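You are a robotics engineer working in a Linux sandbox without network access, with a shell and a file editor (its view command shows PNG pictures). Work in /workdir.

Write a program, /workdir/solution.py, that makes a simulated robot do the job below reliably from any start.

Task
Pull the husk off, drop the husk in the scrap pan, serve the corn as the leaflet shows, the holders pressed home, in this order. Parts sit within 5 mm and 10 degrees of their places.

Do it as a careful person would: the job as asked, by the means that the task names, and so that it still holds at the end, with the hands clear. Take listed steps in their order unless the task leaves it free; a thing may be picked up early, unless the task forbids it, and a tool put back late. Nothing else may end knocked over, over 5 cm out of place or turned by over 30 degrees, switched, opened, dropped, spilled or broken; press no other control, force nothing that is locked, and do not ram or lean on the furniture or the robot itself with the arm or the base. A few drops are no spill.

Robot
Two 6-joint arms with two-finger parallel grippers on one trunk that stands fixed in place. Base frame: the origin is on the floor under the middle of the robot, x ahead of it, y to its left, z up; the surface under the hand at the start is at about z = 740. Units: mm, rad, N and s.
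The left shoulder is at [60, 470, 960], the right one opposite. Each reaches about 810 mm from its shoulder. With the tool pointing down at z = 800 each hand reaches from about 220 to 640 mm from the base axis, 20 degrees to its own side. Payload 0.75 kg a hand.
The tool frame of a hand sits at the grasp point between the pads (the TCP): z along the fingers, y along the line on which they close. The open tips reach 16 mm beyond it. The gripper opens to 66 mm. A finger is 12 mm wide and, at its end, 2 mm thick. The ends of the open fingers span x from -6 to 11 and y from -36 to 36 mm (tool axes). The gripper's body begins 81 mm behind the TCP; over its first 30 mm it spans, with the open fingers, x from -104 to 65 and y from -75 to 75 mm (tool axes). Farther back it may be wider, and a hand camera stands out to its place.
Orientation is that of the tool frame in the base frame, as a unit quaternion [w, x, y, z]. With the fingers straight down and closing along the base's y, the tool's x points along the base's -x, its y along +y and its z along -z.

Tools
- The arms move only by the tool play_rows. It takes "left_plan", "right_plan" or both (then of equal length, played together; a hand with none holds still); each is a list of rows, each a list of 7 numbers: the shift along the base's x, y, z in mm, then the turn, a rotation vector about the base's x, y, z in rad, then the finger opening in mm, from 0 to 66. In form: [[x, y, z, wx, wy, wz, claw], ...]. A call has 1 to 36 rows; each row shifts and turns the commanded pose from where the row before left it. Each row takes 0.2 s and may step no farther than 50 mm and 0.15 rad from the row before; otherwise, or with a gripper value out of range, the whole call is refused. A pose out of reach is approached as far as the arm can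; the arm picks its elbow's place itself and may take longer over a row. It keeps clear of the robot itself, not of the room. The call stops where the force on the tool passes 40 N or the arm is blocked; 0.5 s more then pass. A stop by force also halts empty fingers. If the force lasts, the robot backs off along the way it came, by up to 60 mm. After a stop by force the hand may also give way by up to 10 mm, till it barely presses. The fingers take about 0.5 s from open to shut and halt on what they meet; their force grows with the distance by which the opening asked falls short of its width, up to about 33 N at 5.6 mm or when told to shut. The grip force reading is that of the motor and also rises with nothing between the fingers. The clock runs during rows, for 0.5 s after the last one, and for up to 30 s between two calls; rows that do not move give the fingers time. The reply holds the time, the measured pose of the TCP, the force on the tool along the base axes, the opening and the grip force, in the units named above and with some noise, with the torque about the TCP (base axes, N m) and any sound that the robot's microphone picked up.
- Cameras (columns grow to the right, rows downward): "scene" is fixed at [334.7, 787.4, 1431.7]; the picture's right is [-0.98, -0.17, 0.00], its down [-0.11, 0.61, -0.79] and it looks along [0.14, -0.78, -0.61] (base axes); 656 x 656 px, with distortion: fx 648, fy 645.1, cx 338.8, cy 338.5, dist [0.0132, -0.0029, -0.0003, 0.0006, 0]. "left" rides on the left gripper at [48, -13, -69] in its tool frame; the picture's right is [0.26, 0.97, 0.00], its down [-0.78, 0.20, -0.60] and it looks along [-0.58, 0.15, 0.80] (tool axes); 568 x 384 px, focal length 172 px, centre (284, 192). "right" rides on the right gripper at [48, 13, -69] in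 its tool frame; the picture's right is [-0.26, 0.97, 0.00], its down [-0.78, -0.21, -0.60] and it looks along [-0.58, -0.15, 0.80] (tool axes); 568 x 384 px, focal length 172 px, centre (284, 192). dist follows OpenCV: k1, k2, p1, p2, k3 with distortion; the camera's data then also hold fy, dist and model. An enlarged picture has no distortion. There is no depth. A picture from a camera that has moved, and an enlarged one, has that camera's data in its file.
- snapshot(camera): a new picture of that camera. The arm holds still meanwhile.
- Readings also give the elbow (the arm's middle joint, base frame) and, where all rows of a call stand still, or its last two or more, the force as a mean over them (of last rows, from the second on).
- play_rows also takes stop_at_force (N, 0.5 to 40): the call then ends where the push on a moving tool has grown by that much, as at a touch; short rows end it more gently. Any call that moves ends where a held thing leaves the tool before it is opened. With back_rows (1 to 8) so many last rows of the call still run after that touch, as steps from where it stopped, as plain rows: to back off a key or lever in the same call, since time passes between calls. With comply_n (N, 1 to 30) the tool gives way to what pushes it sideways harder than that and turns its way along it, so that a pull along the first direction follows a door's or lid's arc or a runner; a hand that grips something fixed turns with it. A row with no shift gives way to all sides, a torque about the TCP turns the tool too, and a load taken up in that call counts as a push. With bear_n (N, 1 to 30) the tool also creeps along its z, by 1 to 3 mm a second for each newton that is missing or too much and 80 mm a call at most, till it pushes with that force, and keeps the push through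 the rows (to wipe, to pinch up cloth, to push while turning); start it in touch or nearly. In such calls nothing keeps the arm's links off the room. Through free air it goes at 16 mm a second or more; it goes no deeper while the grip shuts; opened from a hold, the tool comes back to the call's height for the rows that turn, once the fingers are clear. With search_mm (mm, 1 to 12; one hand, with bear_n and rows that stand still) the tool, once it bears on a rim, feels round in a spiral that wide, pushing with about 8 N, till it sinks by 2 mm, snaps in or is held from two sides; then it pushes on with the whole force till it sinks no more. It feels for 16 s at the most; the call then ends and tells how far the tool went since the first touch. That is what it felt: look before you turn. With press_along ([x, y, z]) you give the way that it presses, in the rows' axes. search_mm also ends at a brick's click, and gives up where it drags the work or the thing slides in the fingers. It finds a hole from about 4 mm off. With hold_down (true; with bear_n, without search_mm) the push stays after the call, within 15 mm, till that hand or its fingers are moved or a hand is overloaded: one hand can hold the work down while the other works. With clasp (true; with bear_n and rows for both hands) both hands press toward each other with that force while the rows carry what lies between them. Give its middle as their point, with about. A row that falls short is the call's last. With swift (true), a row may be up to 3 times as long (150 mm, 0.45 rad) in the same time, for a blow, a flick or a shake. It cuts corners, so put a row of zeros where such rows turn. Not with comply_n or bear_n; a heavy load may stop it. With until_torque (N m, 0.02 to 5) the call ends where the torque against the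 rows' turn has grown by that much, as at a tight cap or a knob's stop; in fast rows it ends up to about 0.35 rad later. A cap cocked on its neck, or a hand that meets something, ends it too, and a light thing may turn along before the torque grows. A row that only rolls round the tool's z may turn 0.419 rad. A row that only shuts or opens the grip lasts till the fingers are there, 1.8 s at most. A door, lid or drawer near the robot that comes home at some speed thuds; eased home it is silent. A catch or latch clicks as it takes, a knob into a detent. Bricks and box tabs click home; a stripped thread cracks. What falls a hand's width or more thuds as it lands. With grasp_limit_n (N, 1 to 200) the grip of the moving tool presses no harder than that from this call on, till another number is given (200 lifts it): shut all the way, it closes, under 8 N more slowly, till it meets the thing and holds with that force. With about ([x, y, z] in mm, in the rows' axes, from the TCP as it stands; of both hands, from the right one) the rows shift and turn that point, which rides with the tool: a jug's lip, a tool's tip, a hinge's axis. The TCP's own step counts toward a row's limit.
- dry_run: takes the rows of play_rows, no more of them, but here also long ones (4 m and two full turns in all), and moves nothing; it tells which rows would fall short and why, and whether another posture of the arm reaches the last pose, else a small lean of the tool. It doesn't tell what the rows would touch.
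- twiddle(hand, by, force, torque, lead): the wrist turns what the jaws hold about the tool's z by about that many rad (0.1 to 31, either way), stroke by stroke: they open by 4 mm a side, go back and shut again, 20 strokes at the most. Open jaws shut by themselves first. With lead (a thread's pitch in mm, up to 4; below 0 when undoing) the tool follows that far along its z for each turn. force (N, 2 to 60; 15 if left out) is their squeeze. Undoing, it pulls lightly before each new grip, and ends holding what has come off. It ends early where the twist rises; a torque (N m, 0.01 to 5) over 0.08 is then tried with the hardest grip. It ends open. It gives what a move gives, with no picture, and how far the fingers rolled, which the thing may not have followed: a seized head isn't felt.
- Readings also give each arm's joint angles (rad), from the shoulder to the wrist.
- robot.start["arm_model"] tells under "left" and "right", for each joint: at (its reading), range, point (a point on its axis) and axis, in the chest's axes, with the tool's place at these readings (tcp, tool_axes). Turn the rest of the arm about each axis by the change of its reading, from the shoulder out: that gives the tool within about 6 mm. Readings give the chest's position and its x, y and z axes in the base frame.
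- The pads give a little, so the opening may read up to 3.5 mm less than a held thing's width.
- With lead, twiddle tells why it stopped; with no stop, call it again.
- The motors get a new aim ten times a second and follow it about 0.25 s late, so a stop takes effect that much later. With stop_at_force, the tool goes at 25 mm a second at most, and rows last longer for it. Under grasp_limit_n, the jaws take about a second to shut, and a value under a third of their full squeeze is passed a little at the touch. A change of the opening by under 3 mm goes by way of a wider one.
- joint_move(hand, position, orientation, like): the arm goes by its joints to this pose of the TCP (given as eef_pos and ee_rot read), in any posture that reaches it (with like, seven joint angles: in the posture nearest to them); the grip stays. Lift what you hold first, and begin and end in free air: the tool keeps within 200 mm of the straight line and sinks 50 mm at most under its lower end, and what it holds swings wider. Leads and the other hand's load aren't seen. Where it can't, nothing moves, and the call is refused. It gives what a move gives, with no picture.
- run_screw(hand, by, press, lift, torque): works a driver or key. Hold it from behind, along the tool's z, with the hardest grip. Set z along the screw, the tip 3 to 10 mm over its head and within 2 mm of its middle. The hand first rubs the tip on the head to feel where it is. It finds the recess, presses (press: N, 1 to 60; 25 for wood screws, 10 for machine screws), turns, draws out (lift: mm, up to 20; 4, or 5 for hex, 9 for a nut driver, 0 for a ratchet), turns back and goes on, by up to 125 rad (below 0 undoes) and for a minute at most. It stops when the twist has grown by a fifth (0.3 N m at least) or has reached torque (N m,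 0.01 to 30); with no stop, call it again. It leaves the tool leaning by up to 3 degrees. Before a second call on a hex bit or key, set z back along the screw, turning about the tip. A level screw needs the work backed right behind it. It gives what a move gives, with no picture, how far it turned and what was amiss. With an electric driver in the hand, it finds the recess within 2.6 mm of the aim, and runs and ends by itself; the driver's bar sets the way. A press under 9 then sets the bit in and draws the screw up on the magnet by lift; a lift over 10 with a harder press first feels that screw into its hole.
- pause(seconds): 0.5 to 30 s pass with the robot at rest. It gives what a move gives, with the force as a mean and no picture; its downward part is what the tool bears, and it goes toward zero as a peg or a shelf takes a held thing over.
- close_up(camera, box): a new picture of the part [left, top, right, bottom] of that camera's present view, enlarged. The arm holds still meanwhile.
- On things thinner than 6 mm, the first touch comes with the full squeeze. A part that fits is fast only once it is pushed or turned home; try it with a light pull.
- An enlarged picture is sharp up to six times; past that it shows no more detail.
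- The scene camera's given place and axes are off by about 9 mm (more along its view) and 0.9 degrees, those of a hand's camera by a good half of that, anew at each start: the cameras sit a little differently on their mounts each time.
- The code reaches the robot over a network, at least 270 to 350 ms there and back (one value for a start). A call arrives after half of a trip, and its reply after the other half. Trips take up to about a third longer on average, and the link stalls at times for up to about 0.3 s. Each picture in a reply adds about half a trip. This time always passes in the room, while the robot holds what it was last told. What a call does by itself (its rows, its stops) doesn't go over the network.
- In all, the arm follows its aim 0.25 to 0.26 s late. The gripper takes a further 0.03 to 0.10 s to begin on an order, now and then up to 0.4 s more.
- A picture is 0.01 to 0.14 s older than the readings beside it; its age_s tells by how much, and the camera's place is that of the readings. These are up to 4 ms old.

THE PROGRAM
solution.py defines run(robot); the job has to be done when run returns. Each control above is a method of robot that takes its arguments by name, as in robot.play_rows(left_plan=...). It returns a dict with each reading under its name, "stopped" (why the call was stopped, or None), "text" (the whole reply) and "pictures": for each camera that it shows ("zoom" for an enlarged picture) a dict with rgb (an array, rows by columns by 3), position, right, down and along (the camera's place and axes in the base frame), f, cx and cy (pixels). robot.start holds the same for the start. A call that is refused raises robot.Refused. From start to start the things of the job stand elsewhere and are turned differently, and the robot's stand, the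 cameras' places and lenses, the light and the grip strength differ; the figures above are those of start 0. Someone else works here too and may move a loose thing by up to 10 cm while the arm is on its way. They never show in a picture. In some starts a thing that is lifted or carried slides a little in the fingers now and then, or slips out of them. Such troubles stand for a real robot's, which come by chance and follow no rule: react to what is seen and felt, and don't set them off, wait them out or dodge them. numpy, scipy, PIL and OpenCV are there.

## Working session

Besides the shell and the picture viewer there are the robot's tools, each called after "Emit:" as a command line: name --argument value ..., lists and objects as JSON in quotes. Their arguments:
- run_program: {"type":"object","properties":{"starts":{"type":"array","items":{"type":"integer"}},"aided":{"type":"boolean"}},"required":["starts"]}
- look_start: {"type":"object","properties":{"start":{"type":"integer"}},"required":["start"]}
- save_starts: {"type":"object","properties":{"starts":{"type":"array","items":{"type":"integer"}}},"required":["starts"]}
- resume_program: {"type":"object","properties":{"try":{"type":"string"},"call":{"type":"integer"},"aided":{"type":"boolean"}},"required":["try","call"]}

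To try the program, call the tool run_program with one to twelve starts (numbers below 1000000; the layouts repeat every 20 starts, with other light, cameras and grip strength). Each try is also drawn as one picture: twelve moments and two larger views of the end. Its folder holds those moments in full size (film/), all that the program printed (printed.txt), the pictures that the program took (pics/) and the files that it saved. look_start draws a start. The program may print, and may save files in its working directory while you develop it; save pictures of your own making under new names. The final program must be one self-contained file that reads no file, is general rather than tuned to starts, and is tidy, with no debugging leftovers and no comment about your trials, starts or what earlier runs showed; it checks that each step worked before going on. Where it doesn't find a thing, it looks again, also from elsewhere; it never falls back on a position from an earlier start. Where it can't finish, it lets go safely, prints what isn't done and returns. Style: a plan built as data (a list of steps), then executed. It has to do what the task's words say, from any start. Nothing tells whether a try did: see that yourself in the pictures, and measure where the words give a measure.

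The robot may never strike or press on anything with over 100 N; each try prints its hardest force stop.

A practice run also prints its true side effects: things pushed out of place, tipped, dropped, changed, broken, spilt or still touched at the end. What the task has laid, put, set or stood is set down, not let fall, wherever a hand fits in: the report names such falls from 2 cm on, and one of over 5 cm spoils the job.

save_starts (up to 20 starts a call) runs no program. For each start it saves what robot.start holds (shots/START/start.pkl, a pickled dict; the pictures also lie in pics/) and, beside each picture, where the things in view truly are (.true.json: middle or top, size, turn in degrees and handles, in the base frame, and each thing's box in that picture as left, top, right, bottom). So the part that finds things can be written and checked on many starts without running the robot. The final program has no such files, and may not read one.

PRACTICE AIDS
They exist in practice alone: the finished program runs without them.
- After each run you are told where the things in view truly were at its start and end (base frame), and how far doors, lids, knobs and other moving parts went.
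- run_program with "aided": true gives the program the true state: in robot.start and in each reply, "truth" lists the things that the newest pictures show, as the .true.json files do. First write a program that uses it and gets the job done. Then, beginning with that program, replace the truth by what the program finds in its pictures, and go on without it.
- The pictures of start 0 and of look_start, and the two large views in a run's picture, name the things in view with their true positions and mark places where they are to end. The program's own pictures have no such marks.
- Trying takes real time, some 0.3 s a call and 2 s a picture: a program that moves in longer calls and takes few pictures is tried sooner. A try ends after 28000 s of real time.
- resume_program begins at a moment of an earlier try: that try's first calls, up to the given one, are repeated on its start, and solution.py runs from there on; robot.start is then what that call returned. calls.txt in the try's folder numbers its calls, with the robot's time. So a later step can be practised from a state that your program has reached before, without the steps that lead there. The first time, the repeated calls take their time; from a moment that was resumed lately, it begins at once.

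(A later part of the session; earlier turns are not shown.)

```bash
cd /workdir; cat src/r_holders.py src/q_serve.py
```

```text
# ---------------------------------------------------------------- the holders

GIVE = vec(10, 4.8, 4.3, 20, 10.5, 25) / 1000      # rad by which the joints yield to 1 N m
RISES = (0, 1.5, -1.5, 0, 3, -3, 0.8, -0.8, 4.5)   # heights at which a spike is tried, from the likeliest one
TEST_DEPTH = 5.0                                   # how far a spike is sent to find out whether it goes in


def top_grips(scene):
    return lambda place: standing_grips(in_hand(-37, 37, 10.5), heading_of(scene.block.R[:, 1]), 20, 0, 35)


def side_grips(place):
    return [grip for angle in (68, 65) for grip in standing_grips(in_hand(angle, 21, 7), -35 * DEG, 30, 10, 30, 5)]


def floor_grips(place):
    return lying_grips(place, (70, 62, 78), 17, depth=9.5, up=45)


def draw_holder(rig, scene, grips, far):
    """The right hand draws a holder out of the block: from the leftmost row, the far or the near one."""
    def turn_of(holder):
        x, y, _ = scene.block.inner(holder.pose.p)
        return -y - (0.2 if far else -0.2) * x

    holders = sorted((holder for holder in scene.loose(HOLDER) if holder.upright), key=turn_of)
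    take(rig, scene, *first_in_reach(scene, [rig.right], holders, grips), grips, top_grips(scene))
    rig.move(rig.right, rig.right.pose.shifted(35 * UP), speed=50, free=False)
    check_hold(rig.right)


def fetch_holder(rig, scene, arm):
    """Gets a holder into a hand, crosswise. The left one is passed those from the block by the right one."""
    right = rig.right
    if not (right.thing and stands_in_hand(right)):
        for holder in find(rig, scene, HOLDER):
            if not holder.upright and choose_grip(scene, arm, holder, floor_grips):
                return take(rig, scene, arm, holder, floor_grips)
        if arm is right:
            return draw_holder(rig, scene, side_grips, far=False)
        empty_hand(rig, scene, right)
        draw_holder(rig, scene, top_grips(scene), far=True)
    hand_over(rig, scene, right, along(vec(370, 120, 860), vec(0, -np.sin(16 * DEG), np.cos(16 * DEG))), vec(0, -1, 0),
              lambda place: [Grip(in_hand(70, 14, 10.5), unit(np.cross(place.R[:, 2], [1, 0, 0])), back=35)])


class End:
    """One end of a cob, and the hand that presses a holder into it.

    Gaps are those between the collar and the end face as it was first seen."""

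    def __init__(self, arm, cob):
        self.arm, self.cob = arm, cob
        self.out = -INWARD[arm.side] * np.sign(cob.axis[1]) * unit(cob.axis * [1, 1, 0])
        self.hole = vec(*cob.pose.p[:2], TABLE + COB_AXIS_Z) + COB_END * self.out
        self.wrist, self.lift = UP, np.zeros(3)      # the side on which the wrist is; how far over the hole it aims
        self.moved = None                            # how far the face has gone outward since it was first seen
        self.picture = self.pictured = None          # the end before the spike touched it, and how far it had moved
        self.force = 0.0

    def pose(self, gap, shift=0):
        return aim(self.arm.held, along(self.hole + gap * self.out + shift, self.out), self.wrist)

    @property
    def gap(self):
        return ((self.arm.pose * self.arm.held).p - self.hole) @ self.out

    @property
    def aside(self):
        """How far the collar is off the hole's axis."""
        return (self.arm.pose * self.arm.held).p - self.hole - self.gap * self.out

    @property
    def entered(self):
        return self.arm.side in self.cob.holders

    def choose_wrist(self, rig, scene):
        """Leans the hand so that it has room. A holder that sits too badly for that is laid down to be taken anew."""
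        def squeeze(wrist):
            self.wrist = wrist
            return scene.squeeze(self.arm, [self.pose(LINE_UP), self.pose(4)], self.arm.width, scene.served)

        self.wrist = roomiest(banked(along(self.hole, self.out), (0, 6, -6, 12, -12, 18, -18)), squeeze)
        if self.wrist is None:
            empty_hand(rig, scene, self.arm)
            raise Trouble(f"the {self.arm.side} hand has no room beside the cob")

    def come_near(self, rig, scene):
        arm = self.arm
        self.choose_wrist(rig, scene)
        rig.go(arm, self.pose(LINE_UP + 3, 32 * UP), alone=False)
        check_hold(arm)
        see_held(rig, arm)
        self.choose_wrist(rig, scene)
        log("wrist", self.wrist * 57, arm.held.p)
        rig.move(arm, self.pose(LINE_UP + 4, 32 * UP), self.pose(LINE_UP + 2), speed=50)
        check_hold(arm)

    def take_hold(self, rig, scene):
        """Grips the holder that already sticks in this end."""
        take(rig, scene, self.arm, self.cob.holders[self.arm.side],
             lambda place: [Grip(PRESS_GRIP, wrist, up=50) for wrist in banked(place, (0, 6, -6, 12, -12))])
        self.arm.bound, self.moved, self.wrist = True, 0.0, -self.arm.pose.R[:, 2]
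        self.hole = (self.arm.pose * self.arm.held).p - self.gap * self.out

    def see_hole(self, rig):
        """Looks at the holder and the hole in one picture, from farther back if the hole does not show."""
        arm, guess = self.arm, self.hole + (self.moved or 0) * self.out
        face = along(guess, self.out).outer(turned_part((0, 24)))
        for _ in range(3):
            arm.thing.pose = arm.pose * arm.held
            view = rig.look_closely(arm, np.vstack([arm.thing.surroundings(), face]))
            see_held(rig, arm, view)
            ray = find_hole(view, guess, self.out)
            if ray is not None:
                hole = view.pose.p + ray * (guess[2] - view.pose.p[2]) / ray[2]
                log("hole", arm.side, view.name[:4], hole - guess)
                self.moved = 0.0 if self.moved is None else (hole - self.hole) @ self.out
                self.hole = hole - self.moved * self.out
                return
            rig.move(arm, arm.pose.shifted(3 * self.out + 4 * UP), speed=25)
        raise Trouble(f"the {arm.side} hand does not see the hole in the cob")

    def push(self, gap, force):
        """The command that takes the collar to this gap along the hole's axis, against a force if that isn't None."""
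        arm = self.arm
        command = arm.steer(self.pose(gap, self.lift), self.out * (force is not None))
        harder, self.force = (force or 0) - self.force, force or 0
        return command + GIVE * joint_torques(arm.side, arm.aim, -harder * self.out, self.hole)

    def depth(self, rig):
        """How deep the spike is in the cob."""
        shift = cob_shift(self.picture, rig.look(self.arm), self.hole + self.pictured * self.out, self.out)
        self.moved = self.moved if shift is None else self.pictured + shift
        return SPIKE - self.gap + self.moved

    def note_entry(self):
        """From now on the hand keeps to where the spike has gone in, and bears the cob rather than leans on it."""
        self.cob.holders[self.arm.side] = self.arm.thing
        self.arm.thing.placed = self.arm.bound = True
        self.arm.rise += 0.6 * (self.lift[2] - self.arm.rise)
        self.lift = (self.lift + self.aside) / 2 + 0.7 * UP


def push(rig, gaps, force=None):
    rig.ease({end.arm: end.push(gap, force) for end, gap in gaps.items()})
    log("push", force and round(force), *[f"{g:.1f}:{e.gap:.1f}{e.aside[[0, 2]].round(1)}F{e.arm.force[1]}" for e, g in gaps.items()])
    check_hold(*rig.arms)


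def line_up(rig, ends, rise):
    """Glides the spikes to just before their holes, and this much above them."""
    for end in ends:
        end.see_hole(rig)
        end.lift, end.force = (end.arm.rise + rise) * UP, 0.0
    for ahead in (5.2, 3.7, 2.6, 1.8):
        push(rig, {end: end.moved + SPIKE + ahead for end in ends})
    for _ in range(3):
        astray = [end for end in ends if np.linalg.norm(np.cross(end.arm.error, end.out)) > 0.7]
        if astray:
            push(rig, {end: end.moved + SPIKE + 1.5 for end in astray})
    for end in ends:
        end.picture, end.pictured = rig.look(end.arm), end.moved


def try_spikes(rig, ends):
    """Sends spikes that are lined up against their holes, and a little farther if it isn't clear that they go in."""
    for depth, force in ((0, 0), (2, 1), (TEST_DEPTH, 2)):
        push(rig, {end: end.moved + SPIKE - depth for end in ends}, force)
    depths = {end: end.depth(rig) for end in ends}
    log("depth", [(end.arm.side, round(d, 1)) for end, d in depths.items()])
    unsure = [end for end in ends if 1.2 < depths[end] < 3.3]
    if unsure:
        push(rig, {end: end.pictured + SPIKE - TEST_DEPTH - 2.5 * (end in unsure) for end in ends}, 3)
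        depths = {end: end.depth(rig) for end in ends}
        log("depth", [(end.arm.side, round(d, 1)) for end, d in depths.items()])
    for end in ends:
        if depths[end] >= 3.3:
            end.note_entry()


def enter(rig, ends):
    """Gets both spikes into their holes; a spike that misses is tried at another height."""
    for rise in RISES:
        outside = [end for end in ends if not end.entered]
        if not outside:
            return
        line_up(rig, outside, rise)
        try_spikes(rig, outside)
        missed = [end for end in ends if not end.entered]
        if len(missed) == 1 and len(outside) == 2:
            # The spike that is in goes deeper and backs the cob; the other one stops the cob where it lay.
            for shift, force in ((3, 4), (TEST_DEPTH, 4), (TEST_DEPTH, 0)):
                push(rig, {end: SPIKE - TEST_DEPTH + (-shift if end.entered else shift) for end in ends}, force)
        for end in missed:
            end.moved = end.gap - SPIKE + (TEST_DEPTH / 2 if len(outside) == 1 else 0)
        if missed:
            rig.follow({end.arm: end.arm.line(end.pose(end.moved + LINE_UP + 2)) for end in missed}, 25, free=False)
    if not all(end.entered for end in ends):
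        raise Trouble("a spike does not go into its hole")


def press_home(rig, ends, centring):
    """Presses both holders in against each other, and brings the cob to the middle of its groove meanwhile."""
    left, right = ends
    firsts = np.maximum([end.gap - end.moved for end in ends], 0)
    snaps, force, lead = rig.snaps + max(1, np.sum(firsts > 1.5)), 2.0, (left.moved - right.moved) / 2

    def press(gap):
        nonlocal lead
        gaps = np.minimum(gap, firsts)
        push(rig, {left: gaps[0] + lead, right: gaps[1] - lead}, force)
        lead = np.clip(lead + 0.5 * (centring - (left.gap - gaps[0] - right.gap + gaps[1]) / 2), -9, 9)
        return (left.gap + right.gap - gaps.sum()) / 2

    for gap in (11, 8, 5, 2, *[0] * 10):
        behind = press(gap)
        if force >= 30 or rig.snaps >= snaps:
            break
        force = min(force + np.clip(1.2 * behind, 3 * (gap == 0), 5), 30)
    left.cob.presses += 1 + (rig.snaps >= snaps)
    for force in (0.5 * force, 0, 0):
        press(0)


def see_stuck(rig, end):
    """The holder in a cob's end as the left hand sees it, or else the hand on that side from nearer by; or None."""
    holder = Thing(HOLDER, along(end.hole, end.out))
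    for arm, again in ((rig.left, False), (end.arm, True)):
        if again:
            rig.go(arm, viewpoint(arm, end.hole + HANDLE / 2 * end.out, 70, 25, 0, 190))
        view = rig.look_closely(arm, holder.surroundings())
        fit = fit_stuck(view, holder.pose)
        log("collar", view.name[:4], round(fit.quality, 2), end.cob.pose.inner(fit.pose.p))
        if fit.quality > 0.35:
            holder.pose, holder.placed = fit.pose, True
            return holder
    return None


def holders_home(rig, scene, number):
    """Looks from above how a cob and its holders lie. Returns whether all three are where they belong."""
    arm, cob = rig.left, scene.served[number]
    rig.go(arm, viewpoint(arm, cob.pose.p - 15 * scene.server.R[:, 1], 90, 20, 0, 225))
    stuck, cob.holders, cob.doubted = list(cob.holders.values()), {}, False
    mislay(scene, *stuck)
    laid = check_laid(rig, scene, arm, cob, number, 9 if stuck else 5.5)
    for hand in rig.arms if cob in scene.things else ():
        missing = [thing for thing in scene.lost if thing.kind is HOLDER]
        holder = missing and see_stuck(rig, End(hand, cob))
        if holder:
            scene.lost.remove(missing[-1])
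            cob.holders[hand.side] = holder
            scene.things += [holder] * bool(laid)
    if not laid:
        scene.served.pop()
        cob.doubted = bool(cob.holders)
        raise Setback("the cob has left its place")
    collars = [scene.groove(number).inner(holder.pose.p)[2] for holder in cob.holders.values()]
    log("collars", np.round(collars, 1))
    play = min(2.5 * cob.presses, 5)
    return len(collars) == 2 and np.ptp(collars) < 2 * COB_END + play and abs(np.mean(collars)) < 3.8


def fit_holders(rig, scene, number):
    cob = scene.served[number]
    if cob.doubted and holders_home(rig, scene, number):
        return
    ends = [End(arm, cob) for arm in rig.arms]
    for end in ends:
        if end.entered:
            empty_hand(rig, scene, end.arm)
    for end in ends:
        if not end.entered and not end.arm.thing:
            fetch_holder(rig, scene, end.arm)
    cob.doubted = True
    for end in sorted(ends, key=lambda end: end.entered):
        (end.take_hold if end.entered else end.come_near)(rig, scene)
    enter(rig, ends)
    press_home(rig, ends, -scene.server.inner(cob.pose.p)[1])
    for end in ends:
        let_go(rig, scene, end.arm, up=55)
    cob.pose = scene.groove(number)
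    if not holders_home(rig, scene, number):
        raise Trouble("the holders are not home, or the cob is not in the middle")


# ---------------------------------------------------------------- the server and the cobs

MOST_SHIFT = 41.0       # the server is never slid farther than this from where it was found
LINE_UP = SPIKE + 5     # the gap between collar and cob at which a holder is lined up
PRESS_GRIP = in_hand(70, 17, 6)


def crock_grips(arm, point, spread=40):
    heading = heading_of(point - SHOULDER[arm.side])
    return [grip for angle in (-35, -29, -41)
            for grip in standing_grips(in_hand(angle, 12, 8), heading, spread, 0, 45)]


def tightness(rig, scene, server):
    """How tight the rest of the job would be with the server in this pose."""
    trial = copy.copy(scene)
    trial.server, trial.things, cost = server, [], 0.0
    grooves = [trial.groove(number) for number in range(4)]
    hand = np.vstack([hand_points(LET_GO[HOLDER]), PRESS_GRIP.outer(HOLDER.points)])
    for groove in grooves:
        out = -groove.R[:, 2]
        pose = aim(PRESS_GRIP, along(groove.p + (COB_END + LINE_UP) * out, out), UP)
        cost += 3 * (np.maximum(ROOM - trial.distances(pose.outer(hand))[2:], 0) ** 2).sum()
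    rim = server.outer([(x, y, 5) for x in np.linspace(-PLATE_X, PLATE_X - 15, 12) for y in (-PLATE_Y, PLATE_Y)])
    cost += 5 * (np.maximum(ROOM - trial.distances(rim)[2:], 0) ** 2).sum()
    trial.things, ring = [Thing(COB, groove) for groove in grooves[2:]], trial.ring()
    return cost + min(150, *(choose_setting(trial, arm, CROCK, crock_grips(arm, ring.p), ring)[1] for arm in rig.arms))


def roomier_place(rig, scene):
    """Where to slide the empty server so that the hands have room beside it; None if it may stay."""
    home = scene.server_found
    shifts = sorted((vec(x, y, 0) for x in (0, -12, -24) for y in range(0, 45, 5)), key=np.linalg.norm)
    goal = min((home.shifted(home.R @ shift) for shift in shifts if np.linalg.norm(shift) < MOST_SHIFT),
               key=lambda pose: tightness(rig, scene, pose) + 0.5 * np.linalg.norm(pose.p - home.p))
    gain = tightness(rig, scene, scene.server) - tightness(rig, scene, goal)
    log("slide", home.inner(scene.server.p), home.inner(goal.p), round(gain), round(tightness(rig, scene, goal)))
    return goal if gain > 40 and np.linalg.norm(goal.p - scene.server.p) > 7 else None


def make_room(rig, scene):
    """Slides the empty server a little, by its lip, if the hands would lack room beside it."""
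    arm = rig.left
    for _ in range(4):
        goal = roomier_place(rig, scene)
        if goal is None:
            return
        empty_hand(rig, scene, arm)
        lips = np.array([(x, 88.4, 0) for x in GROOVES])
        lip = lips[np.abs(unit(lips) @ scene.server.inner(goal.p)).argmax()] + (PLATE_Z + 0.5) * UP
        shift = goal.p - scene.server.p

        def on_lip():
            R = tool_axes(heading_of(scene.server.R[:, 0]) + np.pi, 0)
            return Pose(scene.server.outer(lip) - R @ vec(PAD_X, 0, TIP_Z), R)

        arm.claw = 26
        rig.go(arm, on_lip().shifted(60 * UP))
        check_server(rig, scene, arm)
        if np.linalg.norm(goal.p - scene.server.p - shift) > 12:
            continue
        rig.move(arm, on_lip().shifted(12 * UP), speed=60)
        rig.settle(arm, on_lip().shifted(12 * UP))
        rig.move(arm, on_lip().shifted(-2 * UP), speed=30, free=False)
        if 3 < rig.grip(arm, 0) < 11:
            drag(rig, scene, arm, goal.p - scene.server.p)
        rig.grip(arm, 26)
        rig.move(arm, arm.pose.shifted(70 * UP), speed=90, free=False)
        check_server(rig, scene, arm)


def drag(rig, scene, arm, shift):
    """Drags the server by a shift, and eases the pull off."""
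    start = aimed = arm.pose
    step = 0.7 * shift
    for _ in range(8):
        before, aimed = aimed, aimed.shifted(step)
        rig.ease({arm: arm.step(inverse(arm.side, aimed) - inverse(arm.side, before))})
        rest = shift - (arm.pose.p - start.p) * [1, 1, 0]
        log("drag", rest, arm.force)
        if np.linalg.norm(rest) < 3:
            break
        step = rest * min(1.1, 12 / np.linalg.norm(rest))
    scene.move_server(scene.server.shifted(shift - rest))
    rig.move(arm, arm.pose, free=False)


def cob_grips(place):
    return lying_grips(place, (62, 55, 48, 242, 235, 228), 0, depth=8.5)


def check_laid(rig, scene, arm, cob, number, leeway):
    """Looks whether a cob lies in its groove, no farther than the leeway from the middle."""
    check_server(rig, scene, arm)
    cob.placed = False
    if not see(rig, scene, arm, cob):
        mislay(scene, cob)
        return False
    ends = scene.groove(number).inner(cob.pose.outer([(0, 0, -COB_END), (0, 0, COB_END)]))
    log("cob off", ends[:, 0], ends[:, 2].mean())
    cob.placed = np.abs(ends[:, 0]).max() < 6 and abs(ends[:, 2].mean()) < leeway
    return cob.placed


def next_cobs(rig, scene, number):
    """The cobs that may go into a groove, the handiest first. One that lies astray on the server must be next."""
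    cobs, groove = find(rig, scene, COB), scene.groove(number).p
    if any(thing.kind is COB for thing in scene.lost):
        raise Trouble("a cob is missing")
    astray = [cob for cob in cobs if server_height(*scene.server.inner(cob.pose.p)[:2]) > 0]
    if astray:
        return [min(astray, key=lambda cob: np.linalg.norm(cob.pose.p - groove))]
    return sorted(cobs, key=lambda cob: np.linalg.norm(cob.pose.p - groove + 100 * scene.server.R[:, 0]))


def lay_cob(rig, scene, number):
    for arm in rig.arms:
        if arm.thing and arm.thing.kind is not COB:
            empty_hand(rig, scene, arm)
    if not rig.left.thing and not rig.right.thing:
        take(rig, scene, *first_in_reach(scene, rig.arms, next_cobs(rig, scene, number), cob_grips), cob_grips)
    arm = rig.left if rig.left.thing else rig.right
    way = np.sign(arm.held.R[0, 2]) * INWARD[arm.side]

    def place():
        return along(scene.groove(number).p, way * scene.server.R[:, 1])

    grips = [Grip(arm.held, wrist) for wrist in banked(place(), (0, 8, -8, 16, -16))]
    grip, _ = choose_setting(scene, arm, COB, grips, place())
    if grip is None:
        empty_hand(rig, scene, arm)
        raise Trouble(f"the {arm.side} hand cannot reach groove {number + 1}")
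    carry(rig, scene, arm, grip.pose(place()).shifted(28 * UP))
    expected = scene.server
    see_held(rig, arm, check_server(rig, scene, arm))
    if not number and np.linalg.norm(scene.server.p - expected.p) > 15 and roomier_place(rig, scene):
        raise Setback("the server has been moved to where the hands lack room")
    set_down(rig, arm, grip.wrist, place())
    cob = let_go(rig, scene, arm, up=65)
    cob.pose = place()
    if not check_laid(rig, scene, arm, cob, number, 4.2):
        raise Trouble("the cob does not lie in the middle of its groove")
    scene.served.append(cob)


# ---------------------------------------------------------------- the crock

def fetch_crock(rig, scene, arm, held):
    """Gets the crock into this hand, to be held so. If it is out of its reach, the other hand brings it nearer."""
    other = rig.other(arm)

    def grips(place):
        return standing_grips(held, heading_of(place.p - SHOULDER[arm.side]), 40, 0, 45)

    if not other.thing:
        if not any(thing.kind is CROCK for thing in scene.things + scene.lost):
            scene.lost.append(Thing(CROCK, scene.tray.shifted(-100 * scene.tray.R[:, 1])))
        crock = find(rig, scene, CROCK)[0]
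        if not choose_grip(scene, arm, crock, grips):
            take(rig, scene, other, crock, lambda place: crock_grips(other, place.p, 30))
    if other.thing:
        put_aside(rig, scene, other, vec(300, -100 * INWARD[arm.side], 0),
                  lambda place: choose_setting(scene, arm, CROCK, grips(place), place)[1])
    take(rig, scene, arm, find(rig, scene, CROCK)[0], grips)


def seat_crock(rig, scene, arm, wrist):
    """Lowers the crock into the ring, feeling for it if it lands on the rim. Returns whether it has sunk in."""
    def height():
        return (arm.pose * arm.held).p[2] - scene.ring().p[2]

    carry(rig, scene, arm, aim(arm.held, scene.ring(), wrist).shifted(60 * UP + 82 * wrist))
    check_server(rig, scene, arm)
    see_held(rig, arm)
    rig.move(arm, aim(arm.held, scene.ring(), wrist).shifted(60 * UP), speed=80)
    set_down(rig, arm, wrist, scene.ring())
    if height() > 2.5:
        rig.bear_down(arm)
    if height() > 3:
        rig.bear_down(arm, search_mm=5)
    check_hold(arm)
    log("crock height", round(height(), 1))
    return height() < 4


def crock_seated(rig, scene, arm, crock):
    """Looks from above whether the crock stands in the ring, and not on its rim."""
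    check_server(rig, scene, arm)
    crock.pose = scene.ring()
    if not see(rig, scene, arm, crock):
        mislay(scene, crock)
        return False
    fit = fit_round(rig.look_closely(arm, crock.surroundings()), CROCK, crock.pose, PERCHED)
    off = fit.pose.p - scene.ring().p
    log("crock off", round(fit.quality, 2), off)
    crock.placed = fit.quality > 0.4 and np.hypot(off[0], off[1]) < 4.5 and off[2] < 4.8
    return crock.placed


def set_crock(rig, scene):
    ring = scene.ring()
    settings = {arm: choose_setting(scene, arm, CROCK, crock_grips(arm, ring.p), ring) for arm in rig.arms}
    arm = min(rig.arms, key=lambda arm: settings[arm][1] + 25 * (arm is rig.left))
    grip = settings[arm][0]
    log("crock by", arm.side, [round(s[1]) if s[0] else None for s in settings.values()])
    if grip is None:
        raise Trouble("neither hand reaches the ring")
    if not arm.thing:
        fetch_crock(rig, scene, arm, grip.held)
    if not seat_crock(rig, scene, arm, grip.wrist):
        raise Trouble("the crock does not go into the ring")
    if not crock_seated(rig, scene, arm, let_go(rig, scene, arm, up=50)):
        raise Trouble("the crock is not seen to sit in the ring")
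```

```bash
cd /workdir; cat src/n_handle.py src/g_grips.py
```

```text
# ---------------------------------------------------------------- looking things up

LOOKOUTS = [("right", 450, -290), ("left", 440, 255), ("right", 430, -70), ("left", 430, 70),
            ("right", 380, -380), ("left", 380, 390), ("right", 540, -200), ("left", 540, 200),
            ("right", 330, -170), ("left", 330, 170), ("left", 520, 400)]
FOOT = {HOLDER: BLOCK_TOP, CROCK: BOARD_TOP + CROCK_HALF}      # the height of the frames of things that stand


def lookouts(rig, near):
    """Yields pictures of the table from one place after another, those near a point first, and their middles."""
    for side, x, y in sorted(LOOKOUTS, key=lambda spot: np.hypot(spot[1] - near[0], spot[2] - near[1])):
        arm = getattr(rig, side)
        rig.go(arm, viewpoint(arm, vec(x, y, TABLE + 35), 90, 12, 0, 370))
        yield rig.look(arm), vec(x, y, 0)


def new_things(known, kind, fits, least):
    """Things for the good fits that do not belong to any known one, best first."""
    found = []
    for fit in sorted(fits, key=lambda fit: -fit.quality):
        core = fit.pose.outer(np.outer(kind.ends.mean() + np.ptp(kind.ends) * vec(-0.3, 0, 0.3), UP))
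        if fit.quality > least and all(other.distance(core).min() > 0 for other in known + found):
            found.append(Thing(kind, fit.pose))
    return found


def row_frame(things, heading):
    """The frame on the table under the middle of things in rows; its x lies along them, near this heading."""
    points = np.array([thing.pose.p for thing in things]) * [1, 1, 0]
    middle = points.mean(0)
    lengthwise = heading_of(np.linalg.svd(points - middle)[2][0])
    return planar(*middle[:2], heading + wrap(2 * (lengthwise - heading)) / 2)


def survey_right(rig, scene):
    """Finds the pan, and the holders in their block."""
    for view, spot in lookouts(rig, vec(450, -400)):
        scene.pan = scene.pan or find_pan(view, spot + [50, 0, 0])
        fits = find_standing(view, HOLDER, spot + BLOCK_TOP * UP, 220, 8)
        holders = new_things([], HOLDER, fits, 0.25)
        log("holders", [round(f.quality, 2) for f in fits], scene.pan and scene.pan.p)
        if scene.pan and len(holders) == 8:
            block = row_frame(holders, 90 * DEG) * Pose(np.zeros(3), rot_z(-90 * DEG))
            if all(np.all(np.abs(block.inner(h.pose.p)[:2]) < BLOCK_HALF[:2] - 10) for h in holders):
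                scene.block, scene.tray = block, block.shifted(-36 * block.R[:, 1])
                scene.things += holders
                return
    raise Trouble("the pan and the eight holders were not found")


def survey_left(rig, scene):
    """Finds the ear, the bare cobs and their board."""
    for view, spot in lookouts(rig, vec(440, 280)):
        found = []
        for kind, count in ((EAR, 1), (COB, 3)):
            fits = find_lying(view, kind, spot + (BOARD_TOP + kind.rest) * UP, 220, 6)
            log(kind.name, [round(f.quality, 2) for f in fits])
            found += new_things(found, kind, fits, 0.3)[:count]
        if len(found) == 4:
            row = row_frame(found[1:], 0)
            scene.board = row.shifted(row.R @ vec(-39, 38, 0))
            scene.things += found
            return
    raise Trouble("the ear and the three bare cobs were not found")


def candidates(rig, kind, near):
    """Yields pictures, with the fits of this kind in them. Each lookout first enlarges the place round a point."""
    def fits(view, spot, reach):
        found = find_standing(view, kind, spot + FOOT[kind] * UP, reach, 14) if kind in FOOT else []
        return found if kind is CROCK else found + find_lying(view, kind, spot + (TABLE + 8 + kind.rest) * UP, reach, 12)

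    near = near * [1, 1, 0]
    for view, spot in lookouts(rig, near):
        if view.shows(view.project(near + BOARD_TOP * UP), 20):
            enlarged = rig.look_closely(view.arm, near + turned_part((BOARD_TOP, 120 + np.ptp(kind.ends) / 2)))
            yield enlarged, fits(enlarged, near, 120)
        yield view, fits(view, spot, 220)


def search(rig, scene, kind, near):
    """Looks from one place after another until no thing of this kind is lost, or all places are tried."""
    for view, fits in candidates(rig, kind, near):
        log("search", kind.name, view.name[:4], [round(f.quality, 2) for f in fits])
        for thing in new_things(scene.things, kind, fits, 0.22):
            lost = [other for other in scene.lost if other.kind is kind]
            if lost and confirm(rig, scene, view, thing):
                scene.things.append(thing)
                scene.lost.remove(lost[0])
        if not any(other.kind is kind for other in scene.lost):
            return


def confirm(rig, scene, view, thing):
    """Tells by an enlarged picture whether a thing is there, and is not just a known one seen against the table."""
    if not thing.upright or thing.kind is CROCK:
        middle = thing.pose.outer(thing.kind.ends.mean() * UP)
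        height = scene.at_rest(thing.kind, thing.pose).p[2]
        thing.pose = thing.pose.shifted(view.on_plane(view.project(middle), height) - middle)
    middle = thing.pose.outer(thing.kind.ends.mean() * UP)
    sight = middle + np.outer(np.arange(0, 70, 4), unit(view.pose.p - middle))
    if any(other.distance(sight).min() < 0 for other in scene.things if other.kind is thing.kind):
        return False
    # The husk in the pan and the pale block can look like a cob.
    ground = scene.support(middle[None])[0]
    if ground == PAN_FLOOR and thing.kind is not HUSK or ground == BLOCK_TOP and thing.kind is COB:
        return False
    fit = fit_round(rig.look_closely(view.arm, thing.surroundings()), thing.kind, thing.pose,
                    STANDING if thing.upright else LYING)
    log("confirm", thing.kind.name, round(fit.quality, 2), fit.pose.p, fit.pose.R[:, 2])
    thing.pose = fit.pose
    return fit.quality > 0.4


def find(rig, scene, kind):
    """The loose things of a kind; lost ones are looked for first."""
    for thing in scene.lost:
        if thing.kind is kind:
            search(rig, scene, kind, thing.pose.p)
            break
    if not scene.loose(kind):
        raise Trouble(f"no {kind.name} was found")
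    return scene.loose(kind)


def mislay(scene, *things):
    for thing in things:
        if thing in scene.things:
            scene.things.remove(thing)
            scene.lost.append(thing)


def see(rig, scene, arm, thing):
    """Looks at a thing from close by and puts its pose right. Returns whether it was seen."""
    kind, resting = thing.kind, thing in scene.things
    doubt = IN_THE_AIR if not resting else STANDING if thing.upright else LYING
    if (doubt is LYING or kind is CROCK) and not thing.placed:
        thing.pose = scene.at_rest(kind, thing.pose)
    view = rig.look(arm)
    fits = [fit_stuck(view, thing.pose) if kind is HOLDER and thing.placed else fit_round(view, kind, thing.pose, doubt)]
    if resting and not thing.placed and fits[0].quality < 0.6:
        fits += (find_standing if thing.upright else find_lying)(view, kind, thing.pose.p, 120, 4)
    others = [other for other in scene.things if other is not thing and other.kind is kind]
    found = new_things(others, kind, fits, 0.35 if kind is HOLDER else 0.42)
    log("see", kind.name, view.name[:4], [round(f.quality, 2) for f in fits[:3]], found and (found[0].pose.p - thing.pose.p).round(1))
    if found:
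        axis = found[0].axis * (np.sign(found[0].axis @ thing.axis) if kind is COB else 1)
        thing.pose = along(found[0].pose.p, axis)
    return bool(found)


def see_held(rig, arm, view=None):
    """Looks how a thing sits in the fingers, in which it may have turned or slid."""
    thing, pads = arm.thing, Pose(vec(PAD_X, 0, 7), np.eye(3))
    thing.pose = arm.pose * arm.held
    view = view or rig.look_closely(arm, thing.surroundings())
    for slides in ([(0, 0)], itertools.product((0, -7, 7), (0, 5))):
        slips = [pads * Pose(vec(x, 0, z), rot_y(a * DEG)) * pads.inverse() for x, z in slides
                 for a in ([0] if thing.kind is CROCK else [0, -10, 10, -20, 20])]
        fit = best(fit_held(view, thing.kind, arm.pose * slip * arm.held) for slip in slips)
        if fit.quality > 0.62:
            break
    log("held", thing.kind.name, view.name[:4], round(fit.quality, 2), (arm.pose.inverse() * fit.pose).p - arm.held.p, np.round(np.arccos(-(arm.pose.inverse() * fit.pose).R[2, 2]) / DEG))
    if fit.quality > 0.35:
        thing.pose, arm.held = fit.pose, arm.pose.inverse() * fit.pose


def see_server(rig, scene, view):
    """Puts the server's pose right as this picture shows it. Returns whether it was seen about where it stood."""
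    known, spread = scene.server, vec(5, 5, 1.5, 0.004, 0.004, 0.02)
    held = [Thing(arm.thing.kind, arm.pose * arm.held) for arm in rig.arms if arm.thing]
    feature = server_feature(view, [thing.seen_from(known) for thing in scene.things + held])

    def fitted(x, shift, reaches):
        return EdgeFit(view, lambda x: known.nudged(x * spread).inverse() * view.pose,
                       x + np.r_[shift, 0, 0, 0] / spread, [feature], reaches)

    # Its edges lie so close together that a fit can settle on the next one.
    rough = best(fitted(0, mm * known.R[:, 0], (7, 4, 2)) for mm in (0, -7, 7))
    fits = {mm: fitted(rough.x, mm * known.R[:, 1], (2.5, 1.6, 1.2)) for mm in (0, -5.5, 5.5)}
    fit = fits[max(fits, key=lambda mm: fits[mm].score - abs(mm))]
    log("server", view.name[:4], round(fit.share, 2), round(fit.score), fit.x * spread * [1, 1, 1, 57, 57, 57])
    if fit.share < 0.3 or fit.score < 15:
        return False
    across = np.abs(fit.points[:, 1]) > GROOVE_END - 1
    if fit.good[across].sum() < 0.35 * across.sum() - 1:
        return False
    seen, middle = known.nudged(fit.x * spread), fit.points[fit.good].mean(0)
    under, yaw = view.on_plane(view.project(seen.outer(middle)), TABLE + middle[2]), heading_of(seen.R[:, 0])
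    scene.move_server(planar(*(under - rot_z(yaw) @ middle)[:2], yaw))
    return True


def find_server(rig, scene):
    """Looks for the server from other places: where it stood, or else anywhere."""
    for view, _ in lookouts(rig, scene.server.p):
        if see_server(rig, scene, view):
            return
        served = [thing.seen_from(scene.server) for thing in scene.things if thing.placed]
        fit = seek_server(view, doubt=0.3, served=served)
        if fit:
            home = scene.server.inverse() * scene.server_found
            scene.move_server(fit.server)
            see_server(rig, scene, view)
            scene.server_found = scene.server * home
            return
    raise Trouble("the server was not found")


def check_server(rig, scene, arm):
    """Looks how the server stands from where a hand is, and returns the picture.

    If the server isn't made out, it is looked for from elsewhere, and the hand comes back to it."""
    view, beside = rig.look(arm), scene.server.inverse() * arm.pose
    if not see_server(rig, scene, view):
        find_server(rig, scene)
        rig.go(arm, scene.server * beside)
        view = rig.look(arm)
        see_server(rig, scene, view)
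    return view


# ---------------------------------------------------------------- taking and leaving

def choose_grip(scene, arm, thing, grips, place=None):
    """The roomiest of the ways that grips(place) lists to take a thing, with its opening; or None."""
    place = place or thing.pose
    for width in (OPENING[thing.kind], LET_GO[thing.kind]):
        grip = roomiest(grips(place), lambda grip: scene.squeeze(
            arm, [grip.pose(place, away) for away in (0, 0.5, 1)], width, [thing]))
        if grip:
            grip.width = width
            return grip
    return None


def first_in_reach(scene, arms, things, grips):
    """The first of these things that one of these hands can take, with that hand."""
    for thing, arm in itertools.product(things, arms):
        if choose_grip(scene, arm, thing, grips):
            return arm, thing
    raise Trouble("what is needed next is out of reach")


def approach(rig, scene, arm, thing, grips, spying):
    """Brings the open hand close to a thing, by sight, and returns the grip to take it with."""
    def come(options):
        grip = choose_grip(scene, arm, thing, options)
        if grip is None:
            raise Trouble(f"the {arm.side} hand cannot get at the {thing.kind.name}")
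        arm.claw = grip.width
        rig.go(arm, grip.pose(thing.pose, 1), alone=thing in scene.loose(thing.kind))
        return grip

    for _ in range(4):
        grip, expected = come(spying or grips), thing.pose
        if not see(rig, scene, arm, thing):
            mislay(scene, *[thing] * (not thing.placed))
            raise Trouble(f"the {thing.kind.name} is not where it was")
        if np.linalg.norm(thing.pose.p - expected.p) < 14 and thing.axis @ expected.R[:, 2] > 0.98:
            return come(grips) if spying else grip
        if thing.kind is HOLDER and thing.upright:
            mislay(scene, *[holder for holder in scene.loose(HOLDER) if holder.upright])
            raise Trouble("the holders do not stand as they did")
    raise Trouble(f"the {thing.kind.name} does not keep still")


def take(rig, scene, arm, thing, grips, spying=None):
    """Takes hold of a thing.

    grips(pose) lists the ways to do so, the best first. The hand looks from where it starts, or else from where
    one of the spying grips would start."""
    grip = approach(rig, scene, arm, thing, grips, spying)
    narrow, wide = GRIPPED[thing.kind]
    try:
        rig.move(arm, grip.pose(thing.pose, 0.7), grip.pose(thing.pose), speed=55)
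        rig.settle(arm, grip.pose(thing.pose))
        if not narrow < rig.grip(arm, 0) < wide:
            raise Trouble(f"the {arm.side} hand missed the {thing.kind.name}")
    except Trouble:
        log("missed", arm.width)
        rig.grip(arm, grip.width)
        rig.move(arm, grip.pose(thing.pose, 1), speed=55, free=False)
        raise
    log("shut", arm.side, thing.kind.name, arm.width, arm.error)
    seen = arm.pose.inverse() * thing.pose
    arm.thing, arm.held = thing, along(seen.p * [1, 0, 1], seen.R[:, 2] * [1, 0, 1])
    if thing in scene.things:
        scene.things.remove(thing)


def let_go(rig, scene, arm, back=0, up=0):
    """Opens the hand and draws it away, back along its fingers and up."""
    thing, arm.thing, arm.bound = arm.thing, None, False
    if thing is not rig.other(arm).thing:
        thing.pose = along((arm.pose * arm.held).p, (arm.pose * arm.held).R[:, 2])
        scene.things.append(thing)
    rig.grip(arm, LET_GO[thing.kind])
    rig.move(arm, arm.pose.shifted(up * UP - back * arm.pose.R[:, 2]), speed=90, free=False)
    return thing


def slipped(arm):
    return arm.thing and arm.width < GRIPPED[arm.thing.kind][0]


def check_hold(*arms):
    for arm in arms:
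        if slipped(arm):
            raise Trouble(f"the {arm.thing.kind.name} slipped out of the {arm.side} hand")


def hand_over(rig, scene, giver, place, wrist, grips):
    """One hand holds its thing out in a place, and the other takes it."""
    taker, thing = rig.other(giver), giver.thing
    rig.go(giver, aim(giver.held, place, wrist))
    check_hold(giver)
    thing.pose = giver.pose * giver.held
    take(rig, scene, taker, thing, grips)
    let_go(rig, scene, giver, back=50)
    check_hold(taker)


def choose_setting(scene, arm, kind, grips, place):
    """The grip with which a hand can best set a thing down in a place, and how tight that is."""
    def squeeze(grip):
        return scene.squeeze(arm, [grip.pose(place).shifted(up * UP) for up in (1.5, 20, 45)], LET_GO[kind])

    grip = roomiest(grips, squeeze)
    return grip, squeeze(grip) if grip else np.inf


def carry(rig, scene, arm, pose):
    """Lifts what the hand holds and takes it to a pose, as low over the table as it can go."""
    start, cargo = arm.pose, arm.held.outer(arm.thing.kind.points)
    for rise in range(24, 80, 12):
        first = start.shifted(rise * UP)
        last = pose.shifted(max(first.p[2] - pose.p[2], 0) * UP)
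        way = [first.towards(last, t) for t in np.linspace(0, 1, 30)]
        smooth = np.linalg.norm(rotvec(pose.R @ start.R.T)) < 100 * DEG and not arm.astray
        if smooth and scene.squeeze(arm, way, arm.width, cargo=cargo) < 10:
            rig.give_way(arm, pose)
            rig.move(arm, first, last, pose, speed=130)
            break
    else:
        rig.go(arm, pose)
    check_hold(arm)


def set_down(rig, arm, wrist, place):
    """Lowers what the hand holds until it is in a place, or meets something."""
    pose = aim(arm.held, place, wrist)
    rig.move(arm, pose.shifted(np.clip(arm.pose.p[2] - pose.p[2], 22, 45) * UP), pose.shifted(21 * UP), speed=45)
    if arm.error[2] > 8:
        raise Trouble(f"something is in the way of the {arm.thing.kind.name}")
    least_lag = arm.error[2]
    for height in (18.5, 16, *range(14, -9, -2)):
        rig.ease({arm: arm.steer(pose.shifted(height * UP), UP)})
        lag = arm.error[2]
        least_lag = min(least_lag, lag)
        log("down", height, arm.error, arm.force)
        if height + lag < 1.5 or lag > max(least_lag + 4, 2.5):
            break
    check_hold(arm)
    log("set down", height, (arm.pose * arm.held).p - place.p, arm.force)


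def stands_in_hand(arm):
    """Whether what a hand holds is gripped from its top."""
    return arm.thing.kind in FOOT and abs(arm.held.R[2, 2]) > 0.7


def free_places(scene, kind, axes, near):
    """Yields poses with one of these axes in which a thing rests flat and clear of all else, near a point first."""
    spots = [vec(x, y, 0) for x in range(290, 560, 12) for y in range(-380, 381, 6 if len(axes) == 1 else 12)]
    for spot, axis in itertools.product(sorted(spots, key=lambda spot: np.linalg.norm((spot - near)[:2])), axes):
        body = along(spot, axis).outer(kind.points[::4])
        heights = scene.support(body + (-5 if kind is CROCK else 8) * unit((body - body.mean(0)) * [1, 1, 0]))
        lift = heights[0] - (body[:, 2].min() if axis[2] else -kind.rest)
        on_pegs = heights[0] == BOARD_TOP and np.abs(scene.board.inner(body)[:, 1:2] - PEG_ROWS).min() < 11
        flat = np.all(heights == heights[0]) and heights[0] in (TABLE, BLOCK_TOP, BOARD_TOP)
        if flat and not (axis[2] and on_pegs) and body[:, 0].min() > 270:
            if scene.distances(body + (lift + 12) * UP).min() > 7:
                yield along(spot + lift * UP, axis)


def put_aside(rig, scene, arm, near, hardship=lambda place: 0):
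    """Sets what a hand holds down in a free place near a point; hardship(place) tells how unfit one is."""
    kind, standing = arm.thing.kind, stands_in_hand(arm)

    def setting(place):
        if standing:
            grips = standing_grips(arm.held, heading_of(place.p - SHOULDER[arm.side]), 30, 0, 0, 15)
            place = place.shifted((SPIKE if kind is HOLDER else 0) * UP)
        else:
            grips = [Grip(arm.held, UP)]
            tips = grips[0].pose(place).outer(hand_points(arm.width))[:, 2].min()
            place = place.shifted(np.clip(place.p[2] - kind.rest + 1 - tips, 0, 15) * UP)
        return place, *choose_setting(scene, arm, kind, grips, place)

    axes = [UP] if standing else [level(a * DEG) for a in (90, -90, 180)]
    settings = (setting(place) for place in free_places(scene, kind, axes, near))
    chosen = roomiest(list(itertools.islice((s for s in settings if s[1]), 25)), lambda s: s[2] + hardship(s[0]))
    if chosen is None:
        raise Trouble(f"there is no place to set the {kind.name} down")
    place, grip, _ = chosen
    log("aside", place.p, place.R[:, 2])
    carry(rig, scene, arm, grip.pose(place).shifted(22 * UP))
    set_down(rig, arm, grip.wrist, place)
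    thing = let_go(rig, scene, arm, up=50)
    if kind is CROCK:
        thing.pose = scene.at_rest(kind, thing.pose)
    elif standing:
        mislay(scene, thing)


def empty_hand(rig, scene, arm):
    if arm.thing:
        put_aside(rig, scene, arm, vec(380, -200 * INWARD[arm.side], 0))


# ---------------------------------------------------------------- grips

PAD_X = 2.7       # the middle of the fingertips along the tool's x
OPENING = {HOLDER: 32, COB: 62, EAR: 66, HUSK: 66, CROCK: 62}
LET_GO = {HOLDER: 26, COB: 54, EAR: 62, HUSK: 62, CROCK: 56}
GRIPPED = {HOLDER: (9, 18), COB: (35, 48), EAR: (37, 57), HUSK: (40, 57), CROCK: (35, 47)}


def in_hand(angle, at, depth):
    """The pose in the tool's frame of a round thing that is gripped at its own z = at, so deep beyond the TCP.

    Its -z makes this angle (degrees) with the fingers, toward the camera's side."""
    R = rot_y(angle * DEG + np.pi)
    return Pose(vec(PAD_X, 0, depth) - at * R[:, 2], R)


def aim(held, place, wrist):
    """The tool pose that has a held round thing in a place, with the wrist off to this side of its axis."""
    def frame(z, side):
        x = unit(side - (side @ z) * z)
        return np.stack([x, np.cross(z, x), z], 1)

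    R = frame(place.R[:, 2], wrist) @ frame(held.R[:, 2], -UP).T
    return Pose(place.p - R @ held.p, R)


class Grip:
    """A way to take a thing: its pose in the hand, the wrist's side, and how far back and up the hand starts."""

    def __init__(self, held, wrist, back=0, up=0):
        self.held, self.wrist, self.back, self.up = held, wrist, back, up
        self.width = None      # the opening that is chosen for it

    def pose(self, place, away=0.0):
        """The tool's pose; away runs from 0 in the grip to 1 where the hand starts."""
        pose = aim(self.held, place, self.wrist)
        return pose.shifted(away * (self.up * UP - self.back * pose.R[:, 2]))


def banked(place, angles=(0, 14, -14, 27, -27)):
    """Sides for the wrist above a lying thing."""
    return [np.cos(a * DEG) * UP + np.sin(a * DEG) * place.R[:, 0] for a in angles]


def lying_grips(place, angles, at, depth=7, back=0, up=60):
    return [Grip(in_hand(angle, at, depth), wrist, back, up) for wrist in banked(place) for angle in angles]


def standing_grips(held, heading, spread, back, up, step=10):
    """Grips with the fingers pointing about this heading, give or take the spread (degrees)."""
    turns = sorted(range(-spread, spread + 1, step), key=abs)
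    return [Grip(held, -level(heading + a * DEG), back, up) for a in turns]
```

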